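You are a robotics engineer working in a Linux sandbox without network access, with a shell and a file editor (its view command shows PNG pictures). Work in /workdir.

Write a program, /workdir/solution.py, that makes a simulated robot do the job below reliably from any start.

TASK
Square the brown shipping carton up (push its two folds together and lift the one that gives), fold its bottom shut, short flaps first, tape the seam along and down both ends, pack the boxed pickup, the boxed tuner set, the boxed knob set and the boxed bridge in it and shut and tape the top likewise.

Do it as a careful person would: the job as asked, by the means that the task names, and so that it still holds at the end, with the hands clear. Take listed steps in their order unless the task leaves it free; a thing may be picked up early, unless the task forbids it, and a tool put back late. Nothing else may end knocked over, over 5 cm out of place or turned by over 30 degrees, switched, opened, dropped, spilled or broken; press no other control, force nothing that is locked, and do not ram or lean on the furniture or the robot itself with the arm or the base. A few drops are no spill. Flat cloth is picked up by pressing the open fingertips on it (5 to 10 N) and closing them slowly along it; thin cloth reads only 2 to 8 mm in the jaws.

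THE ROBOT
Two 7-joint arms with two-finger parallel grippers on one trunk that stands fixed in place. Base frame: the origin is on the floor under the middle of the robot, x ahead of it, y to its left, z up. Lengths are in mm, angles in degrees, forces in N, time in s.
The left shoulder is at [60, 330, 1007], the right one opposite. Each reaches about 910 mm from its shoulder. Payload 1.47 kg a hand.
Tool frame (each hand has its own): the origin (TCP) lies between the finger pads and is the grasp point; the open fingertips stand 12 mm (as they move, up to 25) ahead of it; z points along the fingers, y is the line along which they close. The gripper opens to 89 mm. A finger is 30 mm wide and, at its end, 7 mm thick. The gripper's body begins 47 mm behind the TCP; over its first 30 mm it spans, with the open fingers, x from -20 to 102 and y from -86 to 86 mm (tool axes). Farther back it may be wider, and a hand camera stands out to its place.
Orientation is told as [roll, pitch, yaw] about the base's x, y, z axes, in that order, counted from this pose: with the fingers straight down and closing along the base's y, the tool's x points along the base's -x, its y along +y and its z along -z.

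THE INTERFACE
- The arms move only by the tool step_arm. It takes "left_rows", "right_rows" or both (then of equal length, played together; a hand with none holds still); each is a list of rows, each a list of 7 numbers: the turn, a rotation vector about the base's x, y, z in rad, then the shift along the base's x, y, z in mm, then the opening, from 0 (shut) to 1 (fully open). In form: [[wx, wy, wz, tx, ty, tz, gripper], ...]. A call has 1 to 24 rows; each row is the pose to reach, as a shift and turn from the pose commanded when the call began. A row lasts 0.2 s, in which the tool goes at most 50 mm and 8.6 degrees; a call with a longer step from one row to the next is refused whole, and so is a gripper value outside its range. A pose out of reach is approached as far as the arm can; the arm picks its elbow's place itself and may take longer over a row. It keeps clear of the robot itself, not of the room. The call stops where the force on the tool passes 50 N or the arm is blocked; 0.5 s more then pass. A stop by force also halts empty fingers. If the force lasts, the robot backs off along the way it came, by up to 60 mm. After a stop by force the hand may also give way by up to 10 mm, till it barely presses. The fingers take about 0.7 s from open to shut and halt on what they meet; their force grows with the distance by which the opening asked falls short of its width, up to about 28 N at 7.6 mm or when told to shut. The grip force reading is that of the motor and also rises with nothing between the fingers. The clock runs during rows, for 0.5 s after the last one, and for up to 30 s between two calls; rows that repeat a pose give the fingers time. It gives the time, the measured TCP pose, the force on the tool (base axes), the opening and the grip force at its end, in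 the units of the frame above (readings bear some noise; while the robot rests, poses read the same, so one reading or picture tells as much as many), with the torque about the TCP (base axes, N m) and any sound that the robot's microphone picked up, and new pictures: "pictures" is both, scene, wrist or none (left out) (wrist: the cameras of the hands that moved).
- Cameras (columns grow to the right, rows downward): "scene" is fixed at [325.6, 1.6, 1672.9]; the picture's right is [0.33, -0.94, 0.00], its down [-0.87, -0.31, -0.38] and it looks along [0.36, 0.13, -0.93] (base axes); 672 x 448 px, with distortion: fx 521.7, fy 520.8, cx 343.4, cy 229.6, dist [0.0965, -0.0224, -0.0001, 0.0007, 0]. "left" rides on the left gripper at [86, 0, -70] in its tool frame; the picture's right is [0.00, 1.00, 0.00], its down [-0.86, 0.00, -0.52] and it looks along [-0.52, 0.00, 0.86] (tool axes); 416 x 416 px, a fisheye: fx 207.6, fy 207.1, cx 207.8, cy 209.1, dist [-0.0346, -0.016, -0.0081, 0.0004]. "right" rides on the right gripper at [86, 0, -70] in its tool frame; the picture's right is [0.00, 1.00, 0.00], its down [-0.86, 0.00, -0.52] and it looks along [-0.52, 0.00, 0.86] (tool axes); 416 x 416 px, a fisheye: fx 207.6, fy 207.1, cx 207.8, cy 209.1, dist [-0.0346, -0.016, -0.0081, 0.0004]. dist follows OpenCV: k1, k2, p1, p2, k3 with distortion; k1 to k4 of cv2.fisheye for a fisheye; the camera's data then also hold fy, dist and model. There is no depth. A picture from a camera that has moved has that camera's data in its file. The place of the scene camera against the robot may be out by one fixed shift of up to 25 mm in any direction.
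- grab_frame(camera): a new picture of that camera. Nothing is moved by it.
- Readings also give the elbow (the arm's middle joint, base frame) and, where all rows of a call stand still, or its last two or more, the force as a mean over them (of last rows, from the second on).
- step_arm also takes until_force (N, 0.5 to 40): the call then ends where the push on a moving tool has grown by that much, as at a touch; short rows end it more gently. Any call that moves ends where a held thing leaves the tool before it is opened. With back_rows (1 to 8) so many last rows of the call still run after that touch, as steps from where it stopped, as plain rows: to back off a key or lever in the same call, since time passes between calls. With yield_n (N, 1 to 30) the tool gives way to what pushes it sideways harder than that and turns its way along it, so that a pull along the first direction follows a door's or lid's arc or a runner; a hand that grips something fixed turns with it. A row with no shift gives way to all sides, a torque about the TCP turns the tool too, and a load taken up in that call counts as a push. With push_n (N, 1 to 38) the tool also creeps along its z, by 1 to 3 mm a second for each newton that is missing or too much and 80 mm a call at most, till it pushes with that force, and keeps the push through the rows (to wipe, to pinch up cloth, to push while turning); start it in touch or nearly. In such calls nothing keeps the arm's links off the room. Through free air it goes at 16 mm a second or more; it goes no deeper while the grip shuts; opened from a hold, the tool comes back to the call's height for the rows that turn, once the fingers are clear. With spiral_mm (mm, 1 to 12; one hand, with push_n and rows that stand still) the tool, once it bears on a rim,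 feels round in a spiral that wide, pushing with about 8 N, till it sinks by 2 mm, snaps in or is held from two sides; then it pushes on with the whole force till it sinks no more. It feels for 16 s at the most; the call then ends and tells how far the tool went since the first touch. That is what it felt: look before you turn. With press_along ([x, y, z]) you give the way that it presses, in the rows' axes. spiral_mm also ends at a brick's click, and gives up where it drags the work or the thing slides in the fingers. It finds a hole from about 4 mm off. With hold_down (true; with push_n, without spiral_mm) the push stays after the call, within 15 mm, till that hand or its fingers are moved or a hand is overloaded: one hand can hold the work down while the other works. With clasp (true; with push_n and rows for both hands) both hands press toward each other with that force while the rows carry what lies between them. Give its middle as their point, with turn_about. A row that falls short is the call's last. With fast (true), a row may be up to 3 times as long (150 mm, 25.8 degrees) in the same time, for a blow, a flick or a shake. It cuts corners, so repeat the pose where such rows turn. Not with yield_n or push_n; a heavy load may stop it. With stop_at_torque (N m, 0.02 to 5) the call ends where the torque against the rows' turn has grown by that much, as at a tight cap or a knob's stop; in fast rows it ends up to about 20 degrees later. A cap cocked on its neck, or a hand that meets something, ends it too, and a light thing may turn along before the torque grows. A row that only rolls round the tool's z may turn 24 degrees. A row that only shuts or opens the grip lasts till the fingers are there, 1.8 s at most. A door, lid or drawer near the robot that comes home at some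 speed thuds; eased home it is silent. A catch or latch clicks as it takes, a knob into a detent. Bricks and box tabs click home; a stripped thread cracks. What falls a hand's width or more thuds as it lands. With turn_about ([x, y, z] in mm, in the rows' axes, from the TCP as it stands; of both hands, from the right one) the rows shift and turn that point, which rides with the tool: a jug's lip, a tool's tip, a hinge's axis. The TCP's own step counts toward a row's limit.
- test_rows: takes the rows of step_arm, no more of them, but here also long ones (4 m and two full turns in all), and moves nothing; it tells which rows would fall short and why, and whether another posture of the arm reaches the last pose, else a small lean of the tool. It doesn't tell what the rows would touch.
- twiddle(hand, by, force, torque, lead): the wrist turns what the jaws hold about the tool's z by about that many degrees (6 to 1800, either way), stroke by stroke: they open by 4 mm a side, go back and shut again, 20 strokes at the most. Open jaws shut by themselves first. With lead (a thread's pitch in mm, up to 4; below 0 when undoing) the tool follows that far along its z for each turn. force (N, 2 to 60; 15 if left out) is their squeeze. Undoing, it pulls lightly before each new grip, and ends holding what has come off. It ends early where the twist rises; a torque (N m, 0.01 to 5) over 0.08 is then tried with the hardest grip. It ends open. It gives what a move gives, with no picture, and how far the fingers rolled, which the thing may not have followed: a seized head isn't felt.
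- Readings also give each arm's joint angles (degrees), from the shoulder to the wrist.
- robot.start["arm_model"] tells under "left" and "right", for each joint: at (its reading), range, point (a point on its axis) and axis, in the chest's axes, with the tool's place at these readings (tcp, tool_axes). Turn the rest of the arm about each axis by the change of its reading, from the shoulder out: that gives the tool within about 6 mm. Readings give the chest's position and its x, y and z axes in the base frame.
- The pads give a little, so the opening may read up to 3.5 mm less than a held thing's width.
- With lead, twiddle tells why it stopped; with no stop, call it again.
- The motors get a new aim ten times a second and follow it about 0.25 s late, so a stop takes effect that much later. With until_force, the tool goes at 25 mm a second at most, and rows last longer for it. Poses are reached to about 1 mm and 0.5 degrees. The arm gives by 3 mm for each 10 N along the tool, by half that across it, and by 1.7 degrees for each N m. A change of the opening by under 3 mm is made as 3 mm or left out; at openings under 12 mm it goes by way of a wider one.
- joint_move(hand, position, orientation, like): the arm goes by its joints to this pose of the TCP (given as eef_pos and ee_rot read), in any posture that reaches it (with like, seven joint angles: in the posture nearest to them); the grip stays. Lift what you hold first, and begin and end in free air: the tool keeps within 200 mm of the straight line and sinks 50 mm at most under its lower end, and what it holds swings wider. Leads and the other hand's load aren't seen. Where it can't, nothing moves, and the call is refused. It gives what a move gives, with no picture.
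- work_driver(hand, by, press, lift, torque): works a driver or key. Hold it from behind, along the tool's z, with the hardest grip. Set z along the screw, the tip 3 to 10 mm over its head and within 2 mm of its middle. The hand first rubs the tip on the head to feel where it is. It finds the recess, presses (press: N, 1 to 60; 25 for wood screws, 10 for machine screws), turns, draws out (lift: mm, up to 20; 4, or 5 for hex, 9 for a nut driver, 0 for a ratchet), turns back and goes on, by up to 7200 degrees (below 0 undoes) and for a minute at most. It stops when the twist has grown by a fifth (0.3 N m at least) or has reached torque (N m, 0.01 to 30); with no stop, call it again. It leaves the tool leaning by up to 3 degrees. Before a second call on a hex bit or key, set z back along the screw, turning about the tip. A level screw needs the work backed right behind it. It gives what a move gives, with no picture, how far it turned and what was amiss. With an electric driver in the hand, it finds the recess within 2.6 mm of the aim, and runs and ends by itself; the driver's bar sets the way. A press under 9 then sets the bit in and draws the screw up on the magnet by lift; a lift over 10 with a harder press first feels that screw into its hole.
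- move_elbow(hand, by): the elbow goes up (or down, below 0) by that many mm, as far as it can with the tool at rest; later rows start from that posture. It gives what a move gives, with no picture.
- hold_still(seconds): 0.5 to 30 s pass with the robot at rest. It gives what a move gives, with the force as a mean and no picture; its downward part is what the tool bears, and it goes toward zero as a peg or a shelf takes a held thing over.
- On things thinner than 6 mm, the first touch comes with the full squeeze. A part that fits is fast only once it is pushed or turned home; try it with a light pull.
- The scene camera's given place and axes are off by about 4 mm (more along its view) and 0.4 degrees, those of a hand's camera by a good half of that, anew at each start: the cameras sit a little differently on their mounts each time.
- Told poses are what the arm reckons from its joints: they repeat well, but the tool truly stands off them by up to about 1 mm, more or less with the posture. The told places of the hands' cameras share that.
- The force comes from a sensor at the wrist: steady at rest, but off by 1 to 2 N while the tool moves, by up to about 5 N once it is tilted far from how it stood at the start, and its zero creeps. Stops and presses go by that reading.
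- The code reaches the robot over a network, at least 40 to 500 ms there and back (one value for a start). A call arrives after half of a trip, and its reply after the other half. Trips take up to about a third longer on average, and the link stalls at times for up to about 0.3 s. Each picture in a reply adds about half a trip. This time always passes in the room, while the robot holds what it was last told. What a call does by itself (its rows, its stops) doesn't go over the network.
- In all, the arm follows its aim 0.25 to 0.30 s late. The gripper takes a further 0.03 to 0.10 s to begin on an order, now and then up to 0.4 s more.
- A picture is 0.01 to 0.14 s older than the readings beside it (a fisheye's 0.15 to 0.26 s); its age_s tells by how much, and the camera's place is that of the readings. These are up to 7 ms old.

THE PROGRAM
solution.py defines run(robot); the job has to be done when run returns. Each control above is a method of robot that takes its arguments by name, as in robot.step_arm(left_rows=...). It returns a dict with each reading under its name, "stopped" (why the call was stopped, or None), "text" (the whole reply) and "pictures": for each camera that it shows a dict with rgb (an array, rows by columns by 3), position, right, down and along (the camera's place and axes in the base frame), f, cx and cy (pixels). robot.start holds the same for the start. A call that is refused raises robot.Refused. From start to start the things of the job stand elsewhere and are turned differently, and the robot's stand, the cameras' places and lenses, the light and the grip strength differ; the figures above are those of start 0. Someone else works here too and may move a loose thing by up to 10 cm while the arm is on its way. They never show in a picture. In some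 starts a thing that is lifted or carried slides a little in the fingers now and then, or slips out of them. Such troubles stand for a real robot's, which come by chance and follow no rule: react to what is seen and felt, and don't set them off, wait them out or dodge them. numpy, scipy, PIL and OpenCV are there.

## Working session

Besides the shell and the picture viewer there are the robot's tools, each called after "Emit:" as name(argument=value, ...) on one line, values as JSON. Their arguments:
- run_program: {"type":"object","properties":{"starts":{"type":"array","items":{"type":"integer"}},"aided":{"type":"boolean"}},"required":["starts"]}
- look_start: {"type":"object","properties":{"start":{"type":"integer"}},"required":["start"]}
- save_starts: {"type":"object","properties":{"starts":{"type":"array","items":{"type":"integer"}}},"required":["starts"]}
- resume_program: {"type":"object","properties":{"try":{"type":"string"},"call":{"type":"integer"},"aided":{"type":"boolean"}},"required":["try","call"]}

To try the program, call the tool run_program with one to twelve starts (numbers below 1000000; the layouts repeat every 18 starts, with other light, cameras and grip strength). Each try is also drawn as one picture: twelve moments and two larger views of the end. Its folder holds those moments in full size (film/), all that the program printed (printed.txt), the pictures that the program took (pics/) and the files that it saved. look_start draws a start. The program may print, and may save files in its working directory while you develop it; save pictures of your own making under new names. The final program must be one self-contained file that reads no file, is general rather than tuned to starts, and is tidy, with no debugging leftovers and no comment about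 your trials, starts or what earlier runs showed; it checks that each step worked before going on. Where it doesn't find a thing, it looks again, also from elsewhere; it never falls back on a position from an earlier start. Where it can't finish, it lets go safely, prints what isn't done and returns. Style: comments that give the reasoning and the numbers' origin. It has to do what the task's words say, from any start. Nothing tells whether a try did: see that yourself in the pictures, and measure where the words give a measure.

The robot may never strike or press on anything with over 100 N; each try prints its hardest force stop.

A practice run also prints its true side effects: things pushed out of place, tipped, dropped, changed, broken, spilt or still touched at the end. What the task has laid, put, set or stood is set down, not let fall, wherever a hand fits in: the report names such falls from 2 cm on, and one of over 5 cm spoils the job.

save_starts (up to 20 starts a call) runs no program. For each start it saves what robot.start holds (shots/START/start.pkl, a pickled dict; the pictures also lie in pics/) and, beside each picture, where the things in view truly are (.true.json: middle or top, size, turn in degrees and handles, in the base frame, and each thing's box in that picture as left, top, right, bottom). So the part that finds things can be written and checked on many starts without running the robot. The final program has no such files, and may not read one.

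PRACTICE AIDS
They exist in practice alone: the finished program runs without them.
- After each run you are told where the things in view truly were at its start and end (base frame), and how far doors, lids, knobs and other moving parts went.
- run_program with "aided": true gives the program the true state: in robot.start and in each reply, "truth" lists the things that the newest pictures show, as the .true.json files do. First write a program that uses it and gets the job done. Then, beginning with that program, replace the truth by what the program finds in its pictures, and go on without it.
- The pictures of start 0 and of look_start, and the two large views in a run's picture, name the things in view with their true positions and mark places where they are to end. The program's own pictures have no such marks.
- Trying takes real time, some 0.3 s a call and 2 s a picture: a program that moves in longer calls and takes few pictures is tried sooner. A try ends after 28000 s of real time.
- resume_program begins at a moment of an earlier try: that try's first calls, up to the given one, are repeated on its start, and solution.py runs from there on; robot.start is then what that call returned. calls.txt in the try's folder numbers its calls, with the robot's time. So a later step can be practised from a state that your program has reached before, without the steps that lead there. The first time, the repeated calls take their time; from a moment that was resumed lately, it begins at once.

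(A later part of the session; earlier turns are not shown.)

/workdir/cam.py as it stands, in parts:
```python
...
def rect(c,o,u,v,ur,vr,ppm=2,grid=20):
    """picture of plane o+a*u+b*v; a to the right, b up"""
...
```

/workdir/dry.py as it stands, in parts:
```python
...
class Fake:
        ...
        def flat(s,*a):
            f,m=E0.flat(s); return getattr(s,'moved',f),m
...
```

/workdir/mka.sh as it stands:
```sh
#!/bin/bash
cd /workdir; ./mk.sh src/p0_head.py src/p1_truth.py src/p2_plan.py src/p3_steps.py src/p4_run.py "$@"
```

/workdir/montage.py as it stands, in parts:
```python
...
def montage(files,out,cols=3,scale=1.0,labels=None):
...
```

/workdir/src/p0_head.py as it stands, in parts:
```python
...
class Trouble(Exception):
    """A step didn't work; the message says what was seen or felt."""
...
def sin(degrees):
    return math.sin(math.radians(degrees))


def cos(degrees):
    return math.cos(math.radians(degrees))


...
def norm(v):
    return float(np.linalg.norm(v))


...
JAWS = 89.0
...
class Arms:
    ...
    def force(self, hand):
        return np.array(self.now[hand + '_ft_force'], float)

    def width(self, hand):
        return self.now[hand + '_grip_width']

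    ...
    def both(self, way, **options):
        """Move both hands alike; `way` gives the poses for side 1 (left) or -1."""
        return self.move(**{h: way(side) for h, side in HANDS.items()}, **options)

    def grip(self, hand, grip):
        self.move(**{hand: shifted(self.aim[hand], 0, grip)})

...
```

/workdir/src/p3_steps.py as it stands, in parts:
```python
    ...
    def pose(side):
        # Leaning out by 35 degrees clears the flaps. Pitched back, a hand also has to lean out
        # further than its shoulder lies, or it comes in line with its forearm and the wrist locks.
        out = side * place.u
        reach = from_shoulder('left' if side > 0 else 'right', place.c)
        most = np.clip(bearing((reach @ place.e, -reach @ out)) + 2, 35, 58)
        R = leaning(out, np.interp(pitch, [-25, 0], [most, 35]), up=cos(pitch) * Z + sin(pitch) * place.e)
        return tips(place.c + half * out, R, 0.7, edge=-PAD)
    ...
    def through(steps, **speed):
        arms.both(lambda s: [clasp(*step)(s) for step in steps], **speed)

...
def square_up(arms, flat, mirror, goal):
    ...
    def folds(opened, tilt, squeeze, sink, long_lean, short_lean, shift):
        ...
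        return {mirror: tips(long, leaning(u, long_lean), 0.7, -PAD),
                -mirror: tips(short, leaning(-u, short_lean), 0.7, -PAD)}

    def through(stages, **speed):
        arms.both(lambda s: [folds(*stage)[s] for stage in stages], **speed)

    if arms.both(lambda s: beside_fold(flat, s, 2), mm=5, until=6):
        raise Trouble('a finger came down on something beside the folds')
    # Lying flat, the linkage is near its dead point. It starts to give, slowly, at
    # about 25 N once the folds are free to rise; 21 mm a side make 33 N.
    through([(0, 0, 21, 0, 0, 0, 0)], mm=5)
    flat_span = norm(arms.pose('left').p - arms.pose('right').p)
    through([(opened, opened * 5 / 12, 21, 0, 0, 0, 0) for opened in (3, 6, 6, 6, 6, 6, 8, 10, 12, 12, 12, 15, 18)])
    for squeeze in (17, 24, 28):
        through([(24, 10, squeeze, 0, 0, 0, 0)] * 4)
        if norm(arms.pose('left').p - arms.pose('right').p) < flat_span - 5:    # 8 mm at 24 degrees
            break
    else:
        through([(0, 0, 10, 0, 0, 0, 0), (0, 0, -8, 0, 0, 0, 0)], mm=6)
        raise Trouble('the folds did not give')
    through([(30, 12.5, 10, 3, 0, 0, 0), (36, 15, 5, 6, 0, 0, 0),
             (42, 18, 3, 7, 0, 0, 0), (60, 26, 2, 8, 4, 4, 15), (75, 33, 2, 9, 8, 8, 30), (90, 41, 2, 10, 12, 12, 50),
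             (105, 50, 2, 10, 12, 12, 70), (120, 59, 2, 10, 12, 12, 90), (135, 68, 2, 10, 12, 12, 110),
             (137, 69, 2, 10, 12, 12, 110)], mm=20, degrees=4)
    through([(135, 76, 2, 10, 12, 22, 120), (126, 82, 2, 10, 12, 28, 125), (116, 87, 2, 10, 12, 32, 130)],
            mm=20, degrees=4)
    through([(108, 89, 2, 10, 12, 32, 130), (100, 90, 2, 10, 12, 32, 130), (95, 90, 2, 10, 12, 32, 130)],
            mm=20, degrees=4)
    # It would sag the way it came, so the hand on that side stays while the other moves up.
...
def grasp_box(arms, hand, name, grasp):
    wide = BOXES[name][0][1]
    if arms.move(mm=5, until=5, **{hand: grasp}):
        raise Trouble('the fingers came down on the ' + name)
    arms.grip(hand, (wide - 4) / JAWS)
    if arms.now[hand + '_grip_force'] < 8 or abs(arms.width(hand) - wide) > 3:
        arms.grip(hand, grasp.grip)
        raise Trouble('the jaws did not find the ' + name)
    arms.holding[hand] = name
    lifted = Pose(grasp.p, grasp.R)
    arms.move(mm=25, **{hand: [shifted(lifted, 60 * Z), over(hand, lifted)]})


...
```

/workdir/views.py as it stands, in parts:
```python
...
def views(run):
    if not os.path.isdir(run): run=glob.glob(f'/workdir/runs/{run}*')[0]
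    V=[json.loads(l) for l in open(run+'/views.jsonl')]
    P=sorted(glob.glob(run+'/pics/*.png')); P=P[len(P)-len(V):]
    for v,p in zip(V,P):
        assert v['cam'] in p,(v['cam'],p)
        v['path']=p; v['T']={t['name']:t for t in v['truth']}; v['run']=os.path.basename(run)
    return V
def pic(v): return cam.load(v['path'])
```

View /workdir/runs/040_start5/film.png

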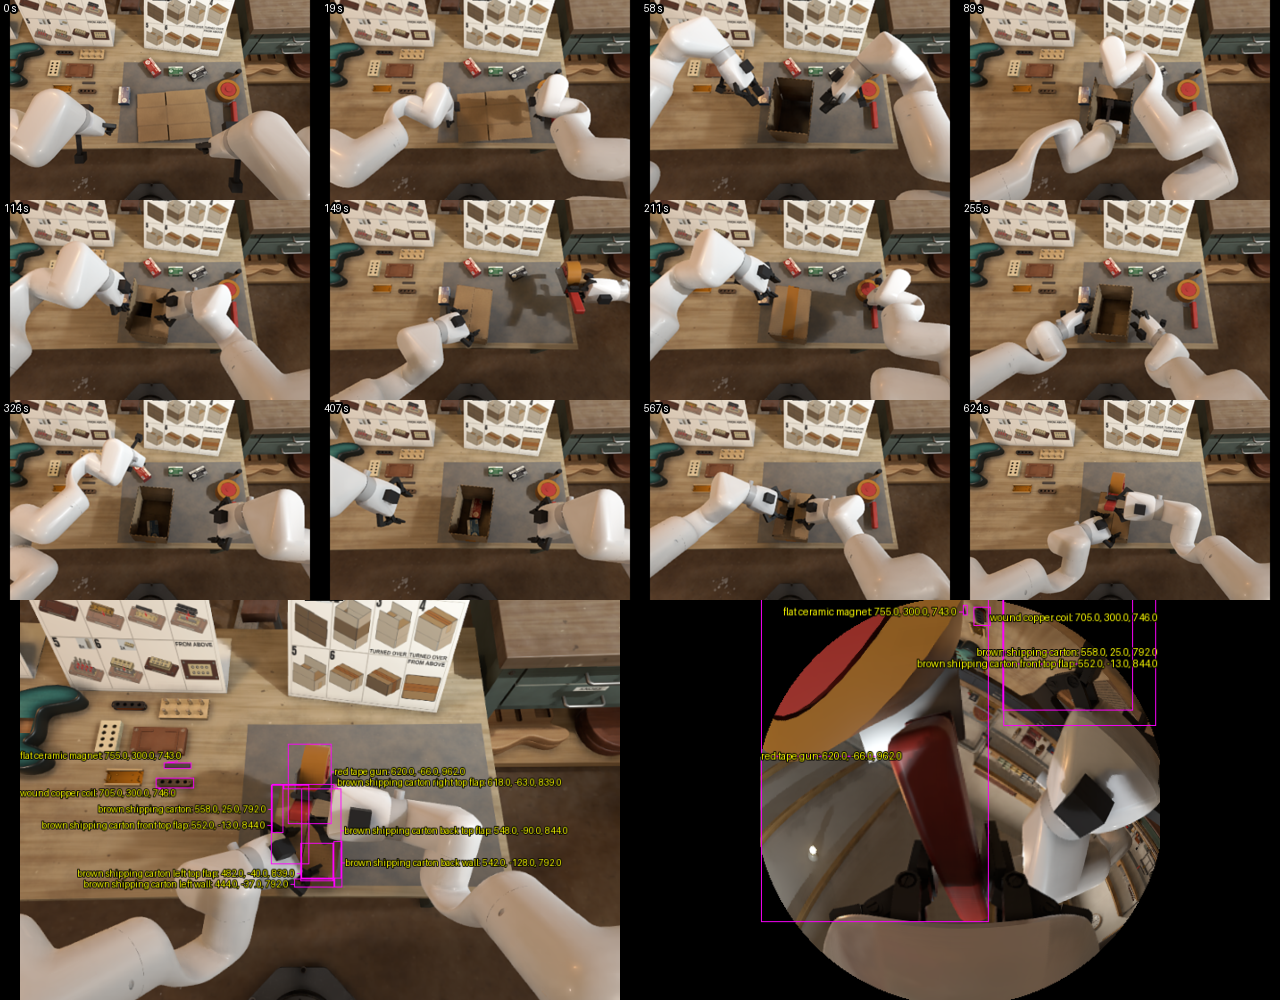

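```bash
cd /workdir; cat views.py; python3 - <<'E'
from views import *
import numpy as np
from scipy.spatial.transform import Rotation as Rot
V=views('040_start5')
for v in V[-9:]:
    T=v['T']; n=v['now']
    s=f"{v['tag']} {v['cam']} t={n['time']} {v['path'][-22:]}"
    if 'red tape gun' in T:
        t=T['red tape gun']; p=np.array(n['right_eef_pos']); R=Rot.from_euler('xyz',n['right_ee_rot'],degrees=True).as_matrix()@np.diag([-1,1,-1.])
        s+=f" C {(R.T@(np.array(t['centre'])-p)).round(1)} H {(R.T@(np.array(t['handles'][0])-p)).round(1)} tilt {t.get('tilt')} yaw {t['yaw']}"
    print(s)
E
grep -n "tape:999\|tape:1002" runs/040_start*/moves.txt | cut -c1-120
```

```text
"""views(run) -> list of dicts: tag, cam, pic (camera dict), truth (by name), now"""
import json, glob, os, numpy as np, cam
def views(run):
    if not os.path.isdir(run): run=glob.glob(f'/workdir/runs/{run}*')[0]
    V=[json.loads(l) for l in open(run+'/views.jsonl')]
    P=sorted(glob.glob(run+'/pics/*.png')); P=P[len(P)-len(V):]
    for v,p in zip(V,P):
        assert v['cam'] in p,(v['cam'],p)
        v['path']=p; v['T']={t['name']:t for t in v['truth']}; v['run']=os.path.basename(run)
    return V
def pic(v): return cam.load(v['path'])
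carton held left t=580.1 art5/pics/314_left.png C [ 331.8 -157.3  109.3] H [354.5 -66.   98.3] tilt 0 yaw -3.0
carton held right t=580.1 rt5/pics/315_right.png C [ 331.8 -157.3  109.3] H [354.5 -66.   98.3] tilt 0 yaw -3.0
gun right t=584.9 rt5/pics/317_right.png C [ 11.8 -16.7 150.6] H [-81.4   0.3 150.7] tilt 0 yaw -3.0
gun low right t=587.1 rt5/pics/319_right.png C [ 43.  -18.   56.7] H [-50.1  -0.6  56.8] tilt 0 yaw -3.0
gun held 0 right t=592.2 rt5/pics/322_right.png C [ 42.1 -16.9   2.9] H [-51.1   0.4   2.8] tilt 0 yaw -3.0
gun held right t=603.2 rt5/pics/327_right.png C [ 41.8 -17.5   2.8] H [-51.1  -0.3   3.5] tilt 90 yaw 177.0
trouble left t=621.8 art5/pics/337_left.png C [ 95.1 -37.3  -0.1] H [ 7.5 -1.5  2.2] tilt 90 yaw -9.0
trouble right t=621.8 rt5/pics/338_right.png C [ 95.1 -37.3  -0.1] H [ 7.5 -1.5  2.2] tilt 90 yaw -9.0
trouble scene t=621.8 rt5/pics/339_scene.png C [ 95.1 -37.3  -0.1] H [ 7.5 -1.5  2.2] tilt 90 yaw -9.0
runs/040_start1/moves.txt:57:153.2 tape:999 |r 684 2 1099 F 1.0 -0.1 -6.4 w22/28 q -6 35 23 84 87 68 66  
runs/040_start1/moves.txt:58:155.1 tape:1002 |r 702 22 1044 F 1.1 0.0 -6.3 w22/27 q -4 44 23 79 87 67 69  
runs/040_start10/moves.txt:58:144.9 tape:999 |r 675 35 1098 F 0.5 -0.4 -4.2 w22/24 q -7 38 29 82 83 66 67  
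runs/040_start10/moves.txt:59:146.5 tape:1002 |r 691 54 1043 F 0.3 -0.8 -4.1 w22/24 q -3 46 28 76 81 64 72  
runs/040_start12/moves.txt:55:162.3 tape:999 |r 670 -78 1099 F -1.1 0.7 -2.4 w22/24 q -17 25 25 98 91 69 61  
runs/040_start12/moves.txt:56:164.2 tape:1002 |r 690 -61 1043 F -1.0 1.5 -2.3 w22/24 q -14 34 24 94 89 66 65  
runs/040_start12/moves.txt:190:511.0 tape:999 |r 670 -89 1026 F -1.4 1.1 -2.2 w22/24 q -28 34 38 102 87 63 52  
runs/040_start12/moves.txt:191:512.9 tape:1002 |r 691 -74 972 F -0.8 1.8 -2.8 w22/24 q -23 42 36 96 85 60 57  
runs/040_start14/moves.txt:58:146.4 tape:999 |r 639 72 1100 F -0.4 -1.2 -4.4 w22/25 q 3 30 20 90 93 65 64  
runs/040_start14/moves.txt:59:148.8 tape:1002 |r 654 90 1043 F 0.0 -0.4 -4.5 w22/25 q 5 38 20 85 92 63 67  
runs/040_start14/moves.txt:197:501.1 tape:999 |r 638 56 1024 F 0.5 -0.9 -4.4 w22/25 q 6 32 14 97 101 66 52  
runs/040_start14/moves.txt:198:502.8 tape:1002 |r 655 74 968 F 0.4 -0.7 -4.2 w22/25 q 8 42 14 90 100 65 56  
runs/040_start17/moves.txt:59:167.5 tape:999 |r 734 -4 1098 F -0.7 0.4 -3.2 w22/21 q -8 48 30 66 75 67 74  
runs/040_start17/moves.txt:60:169.7 tape:1002 |r 751 15 1043 F -0.8 0.5 -2.9 w22/20 q -4 57 29 59 73 66 80  
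runs/040_start17/moves.txt:233:635.6 tape:999 |r 738 -15 1025 F -0.3 0.0 -3.2 w22/22 q -7 50 25 72 82 67 64  
runs/040_start17/moves.txt:234:637.5 tape:1002 |r 756 2 971 F -0.2 0.2 -2.2 w22/20 q -3 60 24 63 80 66 71  
runs/040_start2/moves.txt:60:154.2 tape:999 |r 716 -102 1099 F 0.1 -0.3 -4.5 w22/28 q -8 44 11 68 82 87 73  
runs/040_start2/moves.txt:61:155.5 tape:1002 |r 732 -83 1046 F -0.1 -0.5 -4.3 w22/28 q -5 51 10 64 84 86 76  
runs/040_start2/moves.txt:198:490.4 tape:999 |r 719 -104 1025 F 0.7 -0.5 -5.1 w22/28 q -9 48 12 72 82 86 65  
runs/040_start2/moves.txt:199:491.7 tape:1002 |r 735 -84 973 F 0.6 -0.3 -4.7 w22/28 q -7 57 13 66 82 84 70  
runs/040_start3/moves.txt:50:140.3 tape:999 |r 599 92 1099 F 0.1 -0.9 -3.0 w22/28 q 38 27 -24 95 107 81 64  
runs/040_start3/moves.txt:51:142.2 tape:1002 |r 614 112 1043 F 0.1 -0.6 -3.3 w22/28 q 38 36 -23 91 110 82 68  
runs/040_start3/moves.txt:194:510.7 tape:999 |r 685 29 1024 F -0.2 0.0 -3.2 w22/28 q 38 44 -37 87 119 90 63  
runs/040_start3/moves.txt:195:512.6 tape:1002 |r 703 48 968 F -0.2 -0.4 -3.3 w22/28 q 34 53 -32 80 122 89 68  
runs/040_start5/moves.txt:49:154.3 tape:999 |r 733 -92 1099 F 0.0 -0.3 -3.6 w22/28 q -22 45 36 74 72 69 73  
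runs/040_start5/moves.txt:50:156.6 tape:1002 |r 752 -76 1043 F 0.0 -1.0 -3.2 w22/28 q -18 53 35 69 71 67 76  
runs/040_start5/moves.txt:212:603.2 tape:999 |r 737 -101 1026 F 0.0 -1.9 -3.5 w22/28 q -13 46 20 76 83 75 64  
runs/040_start5/moves.txt:213:605.4 tape:1002 |r 756 -84 978 F 2.8 -1.9 9.6 w22/28 q -10 56 20 68 82 74 70  
runs/040_start7/moves.txt:59:148.9 tape:999 |r 686 2 1098 F -0.2 0.2 -4.6 w22/28 q -18 40 41 84 78 61 66  
runs/040_start7/moves.txt:60:150.5 tape:1002 |r 704 20 1042 F -0.3 0.1 -4.0 w22/28 q -13 48 39 79 77 59 70  
runs/040_start7/moves.txt:214:520.1 tape:999 |r 692 -1 1024 F 0.3 -0.6 -4.1 w22/28 q -20 47 44 86 76 57 59  
runs/040_start7/moves.txt:215:521.7 tape:1002 |r 709 18 968 F -0.1 -0.6 -3.9 w22/28 q -14 57 41 79 74 57 64  
runs/040_start8/moves.txt:55:168.9 tape:999 |r 684 3 1099 F -0.5 1.0 -5.1 w22/28 q -8 35 25 84 86 68 66  
runs/040_start8/moves.txt:56:171.3 tape:1002 |r 701 21 1041 F -0.5 1.2 -4.9 w22/28 q -5 44 25 80 86 66 69  
runs/040_start8/moves.txt:193:568.5 tape:999 |r 688 -6 1026 F -0.2 1.0 -4.4 w22/28 q -15 42 35 88 83 61 58  
runs/040_start8/moves.txt:194:570.9 tape:1002 |r 705 11 968 F -0.4 0.7 -4.9 w22/28 q -11 52 33 82 82 60 62  
```

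```bash
cd /workdir; python3 - <<'E'
import re,glob,numpy as np
for f in sorted(glob.glob('runs/0[34][09]_start*/moves.txt')):
    L=[l for l in open(f) if 'square_up' in l][:6]
    s=f[5:16]
    for l in L[1:]:
        m=re.findall(r'\|. (\S+) (\S+) (\S+) F (\S+) (\S+) (\S+)',l)
        if len(m)<2: continue
        a,b=np.array(m,float)
        s+=f" | {np.linalg.norm(a[:2]-b[:2]):.0f} z{a[2]:.0f},{b[2]:.0f} F{np.linalg.norm(a[3:5]):.0f} {a[5]:.0f},{b[5]:.0f}"
    print(s)
E
grep -h "grasp_box:1069" runs/040*/moves.txt | sed 's/.*w\([0-9]*\/[0-9]*\).*/\1/' | tr '\n' ' '
```

```text
039_start0/ | 406 z782,778 F0 0,0
039_start16 | 406 z764,765 F0 0,0 | 389 z764,765 F24 6,-0 | 388 z786,793 F25 -1,0 | 388 z796,802 F22 -1,0 | 380 z798,805 F26 3,5
039_start4/ | 406 z779,782 F0 0,0
039_start6/ | 408 z765,764 F0 0,0 | 389 z764,764 F32 10,2 | 385 z786,793 F32 2,4 | 381 z797,802 F26 2,4 | 263 z919,873 F2 0,-0
040_start1/ | 388 z767,762 F28 4,8 | 383 z792,787 F29 2,3 | 381 z802,798 F23 3,3 | 177 z956,888 F4 1,-2 | 188 z968,816 F1 2,-1
040_start10 | 388 z763,764 F30 7,0 | 384 z788,793 F30 2,3 | 380 z798,802 F24 2,4 | 176 z955,888 F6 1,-3 | 188 z969,816 F1 2,-0
040_start12 | 389 z763,764 F28 4,4 | 385 z790,789 F27 2,3 | 381 z800,800 F23 3,3 | 178 z955,888 F6 2,-3 | 188 z969,816 F1 3,-0
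040_start14 | 389 z766,762 F32 5,8 | 384 z793,787 F30 2,3 | 381 z802,798 F23 2,4 | 177 z956,888 F6 2,-3 | 187 z969,817 F1 2,-0
040_start17 | 389 z764,764 F27 4,4 | 384 z790,790 F26 1,3 | 381 z800,800 F21 2,4 | 177 z956,887 F5 2,-2 | 187 z968,816 F1 2,-0
040_start2/ | 390 z763,766 F35 12,-0 | 386 z785,794 F34 2,4 | 382 z796,804 F28 3,5 | 339 z865,849 F2 -1,-1 | 177 z956,888 F9 2,-4
040_start3/ | 388 z766,762 F42 2,10 | 384 z794,785 F37 4,4 | 381 z803,796 F30 4,5 | 177 z956,887 F6 2,-2 | 188 z968,816 F1 2,0
040_start4/ | 388 z764,764 F32 2,7 | 387 z790,786 F33 -0,-1 | 387 z799,796 F30 -0,-1 | 385 z799,795 F3 -0,-0
040_start5/ | 389 z764,766 F26 7,0 | 384 z787,794 F24 1,2 | 381 z798,803 F19 2,3 | 177 z955,888 F6 2,-3 | 187 z969,816 F1 2,-0
040_start7/ | 387 z765,763 F25 3,4 | 387 z790,788 F28 -0,-1 | 388 z799,797 F24 -1,-0 | 387 z799,796 F33 0,-1 | 379 z803,800 F34 5,6
040_start8/ | 389 z764,763 F28 2,4 | 385 z791,789 F27 2,3 | 381 z801,800 F22 2,3 | 179 z955,887 F6 2,-3 | 188 z968,816 F1 2,-1
52/8 52/7 52/9 51/9 44/8 44/8 45/7 44/7 45/8 45/7 45/7 52/10 50/9 46/11 50/14 52/8 50/9 45/9 48/9 52/8 52/13 46/13 50/12 52/10 50/10 44/9 48/10 52/13 50/18 44/12 48/13 51/9 51/14 47/14 50/14 52/11 52/15 46/11 48/10 52/11 50/11 47/16 49/16 
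```

```bash
cd /workdir; cat cam.py montage.py; python3 - <<'E'
from views import *
V=views('040_start8')
print(len(V)); print([(i,v['tag'],v['cam'][0]) for i,v in enumerate(V)])
E
```

```text
import json, numpy as np, cv2
from PIL import Image, ImageDraw
def load(path):
    d=json.load(open(path.replace('.png','.json')));d['rgb']=np.array(Image.open(path).convert('RGB'))
    for k in ('position','right','down','along','dist'): d[k]=np.array(d[k],float)
    return d
def project(c,P):
    P=np.asarray(P,float);d=P-c['position'];x=d@c['right'];y=d@c['down'];z=d@c['along'];k=c['dist']
    if c['model']=='fisheye':
        r=np.hypot(x,y)+1e-9;t=np.arctan2(r,z);t2=t*t
        s=t*(1+t2*(k[0]+t2*(k[1]+t2*(k[2]+t2*k[3]))))/r;u,v=x*s,y*s
        u=np.where(t>1.4,1e4,u)
    else:
        a,b=x/z,y/z;r2=a*a+b*b;s=1+r2*(k[0]+r2*(k[1]+r2*k[4]))
        u=a*s+2*k[2]*a*b+k[3]*(r2+2*a*a);v=b*s+k[2]*(r2+2*b*b)+2*k[3]*a*b
        u=np.where((z<=0)|(r2>2),1e4,u)
    return np.stack([c['f']*u+c['cx'],c['fy']*v+c['cy']],-1)
def ray(c,uv):
    uv=np.asarray(uv,float).reshape(-1,1,2);K=np.array([[c['f'],0,c['cx']],[0,c['fy'],c['cy']],[0,0,1]])
    n=(cv2.fisheye.undistortPoints(uv,K,c['dist']) if c['model']=='fisheye' else cv2.undistortPoints(uv,K,c['dist'])).reshape(-1,2)
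    d=n[:,:1]*c['right']+n[:,1:]*c['down']+c['along'];return d/np.linalg.norm(d,axis=1,keepdims=True)
def onz(c,uv,z):
    d=ray(c,uv);return c['position']+d*((z-c['position'][2])/d[:,2:])
def rect(c,o,u,v,ur,vr,ppm=2,grid=20):
    """picture of plane o+a*u+b*v; a to the right, b up"""
    a=np.arange(ur[0],ur[1],1/ppm);b=np.arange(vr[1],vr[0],-1/ppm)
    P=np.array(o,float)+a[None,:,None]*np.array(u,float)+b[:,None,None]*np.array(v,float)
    m=project(c,P).astype(np.float32);im=Image.fromarray(cv2.remap(c['rgb'],m[...,0],m[...,1],cv2.INTER_CUBIC))
    if grid:
        d=ImageDraw.Draw(im,'RGBA')
        for g in range(int(np.ceil(ur[0]/grid))*grid,int(ur[1]),grid): d.line([((g-ur[0])*ppm,0),((g-ur[0])*ppm,im.height)],fill=(0,255,255,70));d.text(((g-ur[0])*ppm+1,14),str(g),fill=(255,255,0))
        for g in range(int(np.ceil(vr[0]/grid))*grid,int(vr[1]),grid): d.line([(0,(vr[1]-g)*ppm),(im.width,(vr[1]-g)*ppm)],fill=(0,255,255,70));d.text((1,(vr[1]-g)*ppm),str(g),fill=(255,255,0))
    return im
import sys
from PIL import Image, ImageDraw
def montage(files,out,cols=3,scale=1.0,labels=None):
    ims=[Image.open(f).convert('RGB') if isinstance(f,str) else f for f in files]
    ims=[i.resize((int(i.width*scale),int(i.height*scale)),Image.LANCZOS) for i in ims]
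    w=max(i.width for i in ims);h=max(i.height for i in ims)
    rows=(len(ims)+cols-1)//cols
    M=Image.new('RGB',(w*cols,h*rows))
    d=ImageDraw.Draw(M)
    for k,i in enumerate(ims):
        M.paste(i,((k%cols)*w,(k//cols)*h))
        lab=labels[k] if labels else (files[k][-28:] if isinstance(files[k],str) else str(k))
        d.rectangle([(k%cols)*w,(k//cols)*h,(k%cols)*w+6*len(lab)+4,(k//cols)*h+12],fill=(0,0,0))
        d.text(((k%cols)*w+2,(k//cols)*h),lab,fill=(255,255,0))
    M.save(out)
if __name__=='__main__':
    montage(sys.argv[4:],sys.argv[1],int(sys.argv[2]),float(sys.argv[3]))
68
[(0, 'survey', 's'), (1, 'flat', 'l'), (2, 'flat', 'r'), (3, 'flatlow', 'l'), (4, 'flatlow', 'r'), (5, 'flat', 'l'), (6, 'flat', 'r'), (7, 'flatlow', 'l'), (8, 'flatlow', 'r'), (9, 'carton open', 'l'), (10, 'carton open', 'r'), (11, 'carton short', 'l'), (12, 'carton short', 'r'), (13, 'carton long', 'l'), (14, 'carton long', 'r'), (15, 'carton held', 'l'), (16, 'carton held', 'r'), (17, 'gun', 'r'), (18, 'gun low', 'r'), (19, 'gun held 0', 'r'), (20, 'gun held', 'r'), (21, 'gun held', 'r'), (22, 'carton taped', 'l'), (23, 'carton taped', 'r'), (24, 'carton ends', 'l'), (25, 'carton ends', 'r'), (26, 'end', 's'), (27, 'carton pack', 'l'), (28, 'carton pack', 'r'), (29, 'box pickup', 'l'), (30, 'box pickup', 'l'), (31, 'carton carry', 'l'), (32, 'carton packed pickup', 'l'), (33, 'box tuner set', 'l'), (34, 'box tuner set', 'l'), (35, 'carton carry', 'l'), (36, 'carton packed tuner set', 'l'), (37, 'box knob set', 'l'), (38, 'box knob set', 'l'), (39, 'lost knob set', 'l'), (40, 'lost knob set', 'r'), (41, 'lost knob set', 's'), (42, 'box knob set', 'l'), (43, 'box knob set', 'l'), (44, 'carton carry', 'l'), (45, 'carton packed knob set', 'l'), (46, 'box bridge', 'r'), (47, 'box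 bridge', 'r'), (48, 'carton carry', 'r'), (49, 'carton packed bridge', 'r'), (50, 'carton open', 'l'), (51, 'carton open', 'r'), (52, 'carton short', 'l'), (53, 'carton short', 'r'), (54, 'carton long', 'l'), (55, 'carton long', 'r'), (56, 'carton held', 'l'), (57, 'carton held', 'r'), (58, 'gun', 'r'), (59, 'gun low', 'r'), (60, 'gun held 0', 'r'), (61, 'gun held', 'r'), (62, 'gun held', 'r'), (63, 'carton taped', 'l'), (64, 'carton taped', 'r'), (65, 'carton ends', 'l'), (66, 'carton ends', 'r'), (67, 'end', 's')]
```

```bash
cd /workdir; python3 - <<'E'
s=open('src/p3_steps.py').read()
old=s[s.index("    # Lying flat, the linkage is near its dead point."):s.index("    through([(30, 12.5, 10")]
new='''    # Lying flat, the linkage is near its dead point. It starts to give, slowly, at 25 to
    # 38 N once the folds are free to rise. A millimetre a side adds up to 3 N.
    squeeze = 17
    for _ in range(4):
        through([(0, 0, squeeze, 0, 0, 0, 0)], mm=5)
        if push() > 30:
            break
        squeeze += min(4, (34 - push()) / 2)
    flat_span = span()
    through([(opened, opened * 5 / 12, squeeze, 0, 0, 0, 0) for opened in (3, 6, 6, 6, 6, 6, 8, 10, 12, 12, 12, 15, 18)])
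    squeeze -= 4        # which the folds' own way makes up for
    for _ in range(10):
        through([(24, 10, squeeze, 0, 0, 0, 0)] * 4)
        if span() < flat_span - 5:      # 8 mm at 24 degrees
            break
        squeeze += float(np.clip((44 - push()) / 4, 0, 2.5))
    else:
        through([(0, 0, 10, 0, 0, 0, 0), (0, 0, -8, 0, 0, 0, 0)], mm=6)
        raise Trouble('the folds did not give')
'''
s=s.replace(old,new)
s=s.replace('''        arms.both(lambda s: [folds(*stage)[s] for stage in stages], **speed)

    if arms.both''','''        arms.both(lambda s: [folds(*stage)[s] for stage in stages], **speed)

    def span():
        return norm(arms.pose('left').p - arms.pose('right').p)

    def push():
        return (arms.force('left') - arms.force('right')) @ flat.u / 2

    if arms.both''')
s=s.replace("arms.grip(hand, (wide - 4) / JAWS)\n    if arms.now[hand + '_grip_force'] < 8 or abs(arms.width(hand) - wide) > 3:","arms.grip(hand, (wide - 5.5) / JAWS)\n    if abs(arms.width(hand) - wide) > 3.5:")
open('src/p3_steps.py','w').write(s)
from views import *
from montage import montage
import glob
F=[];L=[]
for n in (1,3,7,12,14,17):
    V=views(f'040_start{n}/'.rstrip('/') if False else f'/workdir/runs/040_start{n}')
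    F+=[V[1]['path'],V[2]['path']]; L+=[f'{n} l',f'{n} r']
montage(F,'tmp/m.png',4,0.9,L)
E
```

```text
(no output)
```

View /workdir/tmp/m.png

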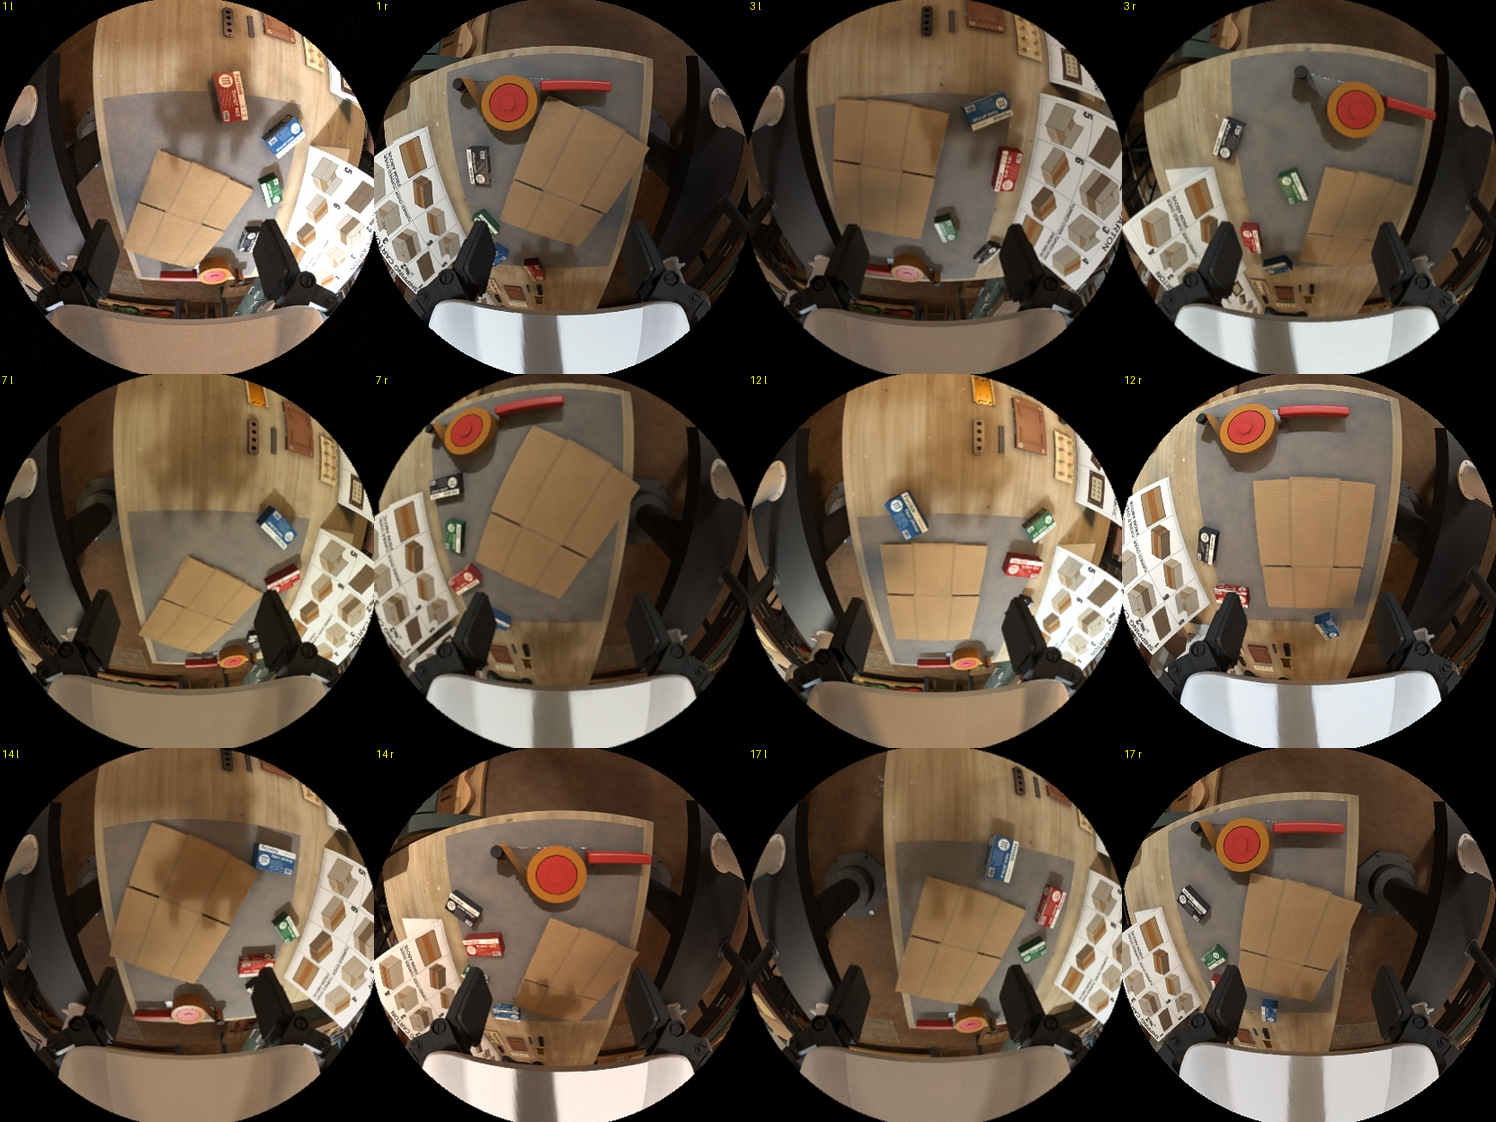

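```bash
cd /workdir; python3 - <<'E'
from views import *
from montage import montage
V=views('/workdir/runs/040_start8')
I=[7,9,10,11,13,15,16,17,18,19,20,22,24,25,27,29,30,31,32,44]
montage([V[i]['path'] for i in I],'tmp/m.png',5,0.8,[V[i]['tag']+' '+V[i]['cam'][0] for i in I])
E
```

```text
(no output)
```

View /workdir/tmp/m.png

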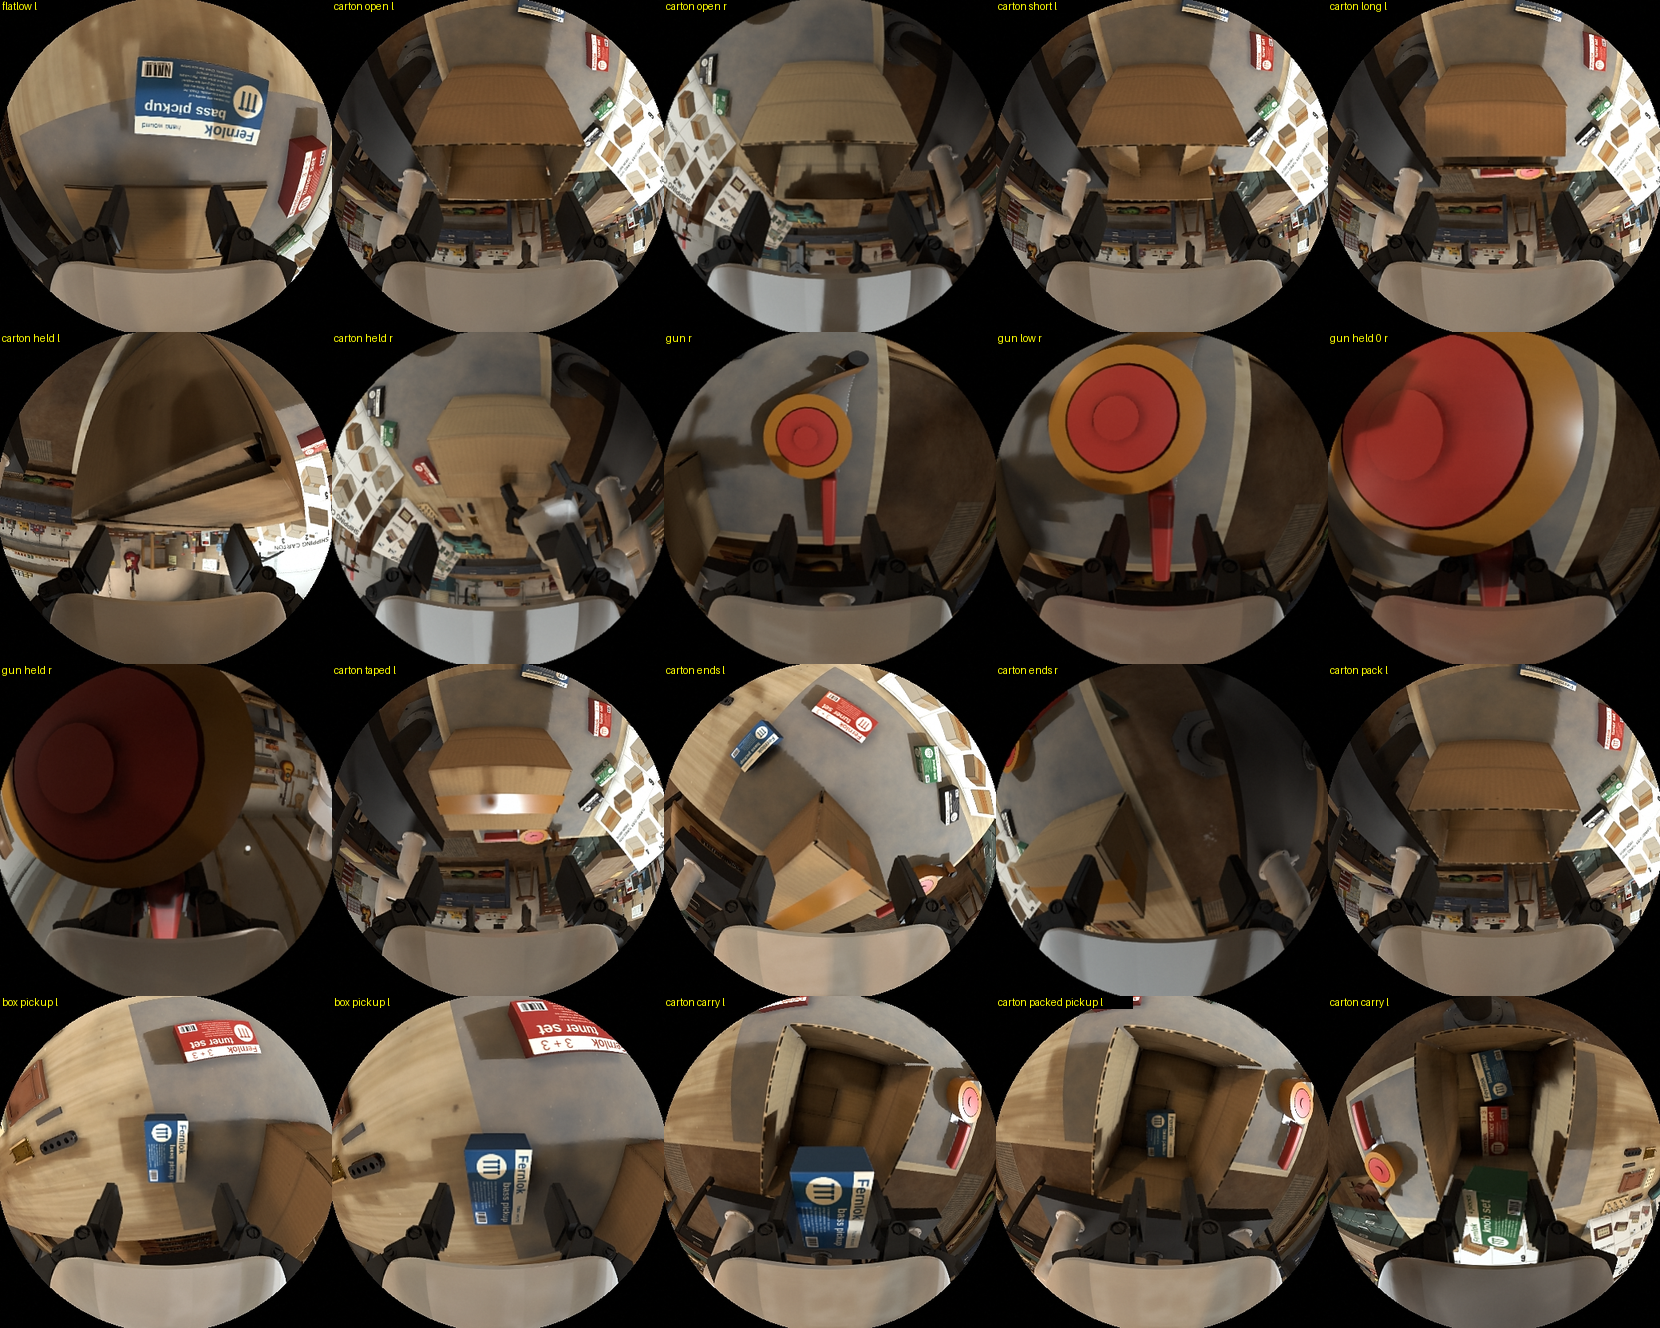

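```bash
cd /workdir; python3 - <<'E'
from views import *
from montage import montage
import cam, numpy as np
CN='brown shipping carton'
F=[]
for n,i in ((12,2),(14,1)):
    V=views(f'/workdir/runs/040_start{n}'); v=V[i]; T={}
    for w in V[:3]: T.update(w['T'])
    t=T[CN+' back wall']; e=-np.array(t['axis']); u=np.cross([0,0,1],e); c=np.array(t['pivot'])+180*u; c[2]=751
    print(t, T[CN+' back top flap'], T[CN+' left top flap'],T[CN+' left wall'])
    F.append(cam.rect(pic(v),c,e,u,(-150,150),(-200,200),2,50))
V=views('/workdir/runs/040_start8'); v=V[17]; t=v['T']['red tape gun']; print(t)
y=np.radians(t['yaw']); e=np.array([np.cos(y),np.sin(y),0]); u=np.cross([0,0,1],e); c=np.array(t['centre'])-42*e-17*u
for z in (781,794):
    c[2]=z; F.append(cam.rect(pic(v),c,-u,e,(-100,70),(-140,215),2.25,20))
from PIL import Image
W=sum(f.width for f in F); M=Image.new('RGB',(W,800)); x=0
for f in F: M.paste(f,(x,0)); x+=f.width
M.save('tmp/m.png')
E
```

```text
{'name': 'brown shipping carton back wall', 'centre': [511.0, -148.0, 751.0], 'moves': 'turns', 'axis': [-1.0, 0.02, 0.0], 'pivot': [509.0, -253.0, 749.0], 'now': 178.0, 'shut_open': [90.0, 0.0]} {'name': 'brown shipping carton back top flap', 'centre': [600.0, -149.0, 751.0], 'handles': [[629.0, -150.0, 751.0]], 'moves': 'turns', 'axis': [0.02, 1.0, 0.0], 'pivot': [561.0, -148.0, 751.0], 'now': 0.0, 'shut_open': [90.0, 0.0]} {'name': 'brown shipping carton left top flap', 'centre': [599.0, 31.0, 748.0], 'handles': [[629.0, 30.0, 748.0]], 'moves': 'turns', 'axis': [0.02, 1.0, -0.03], 'pivot': [561.0, 32.0, 748.0], 'now': 0.0, 'shut_open': [90.0, 0.0]} {'name': 'brown shipping carton left wall', 'centre': [514.0, 32.0, 748.0], 'moves': 'turns', 'axis': [-1.0, 0.02, 0.0], 'pivot': [513.0, -43.0, 749.0], 'now': 2.0, 'shut_open':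 [90.0, 0.0]}
{'name': 'brown shipping carton back wall', 'centre': [465.0, 39.0, 751.0], 'moves': 'turns', 'axis': [-0.92, 0.4, 0.0], 'pivot': [423.0, -58.0, 749.0], 'now': 178.0, 'shut_open': [90.0, 0.0]} {'name': 'brown shipping carton back top flap', 'centre': [546.0, 3.0, 751.0], 'handles': [[574.0, -9.0, 751.0]], 'moves': 'turns', 'axis': [0.4, 0.92, 0.0], 'pivot': [511.0, 18.0, 751.0], 'now': 0.0, 'shut_open': [90.0, 0.0]} {'name': 'brown shipping carton left top flap', 'centre': [615.0, 170.0, 748.0], 'handles': [[642.0, 158.0, 748.0]], 'moves': 'turns', 'axis': [0.4, 0.92, -0.03], 'pivot': [580.0, 185.0, 748.0], 'now': 0.0, 'shut_open': [90.0, 0.0]} {'name': 'brown shipping carton left wall', 'centre': [537.0, 204.0, 748.0], 'moves': 'turns', 'axis': [-0.92, 0.4, 0.0], 'pivot': [507.0, 135.0, 749.0], 'now': 2.0, 'shut_open': [90.0, 0.0]}
{'name': 'red tape gun', 'centre': [564.0, -282.0, 769.0], 'size': [307.0, 125.0, 58.0], 'yaw': 0.0, 'tilt': 0, 'foot_top_z': [740.0, 798.0], 'handles': [[470.0, -299.0, 769.0]]}
```

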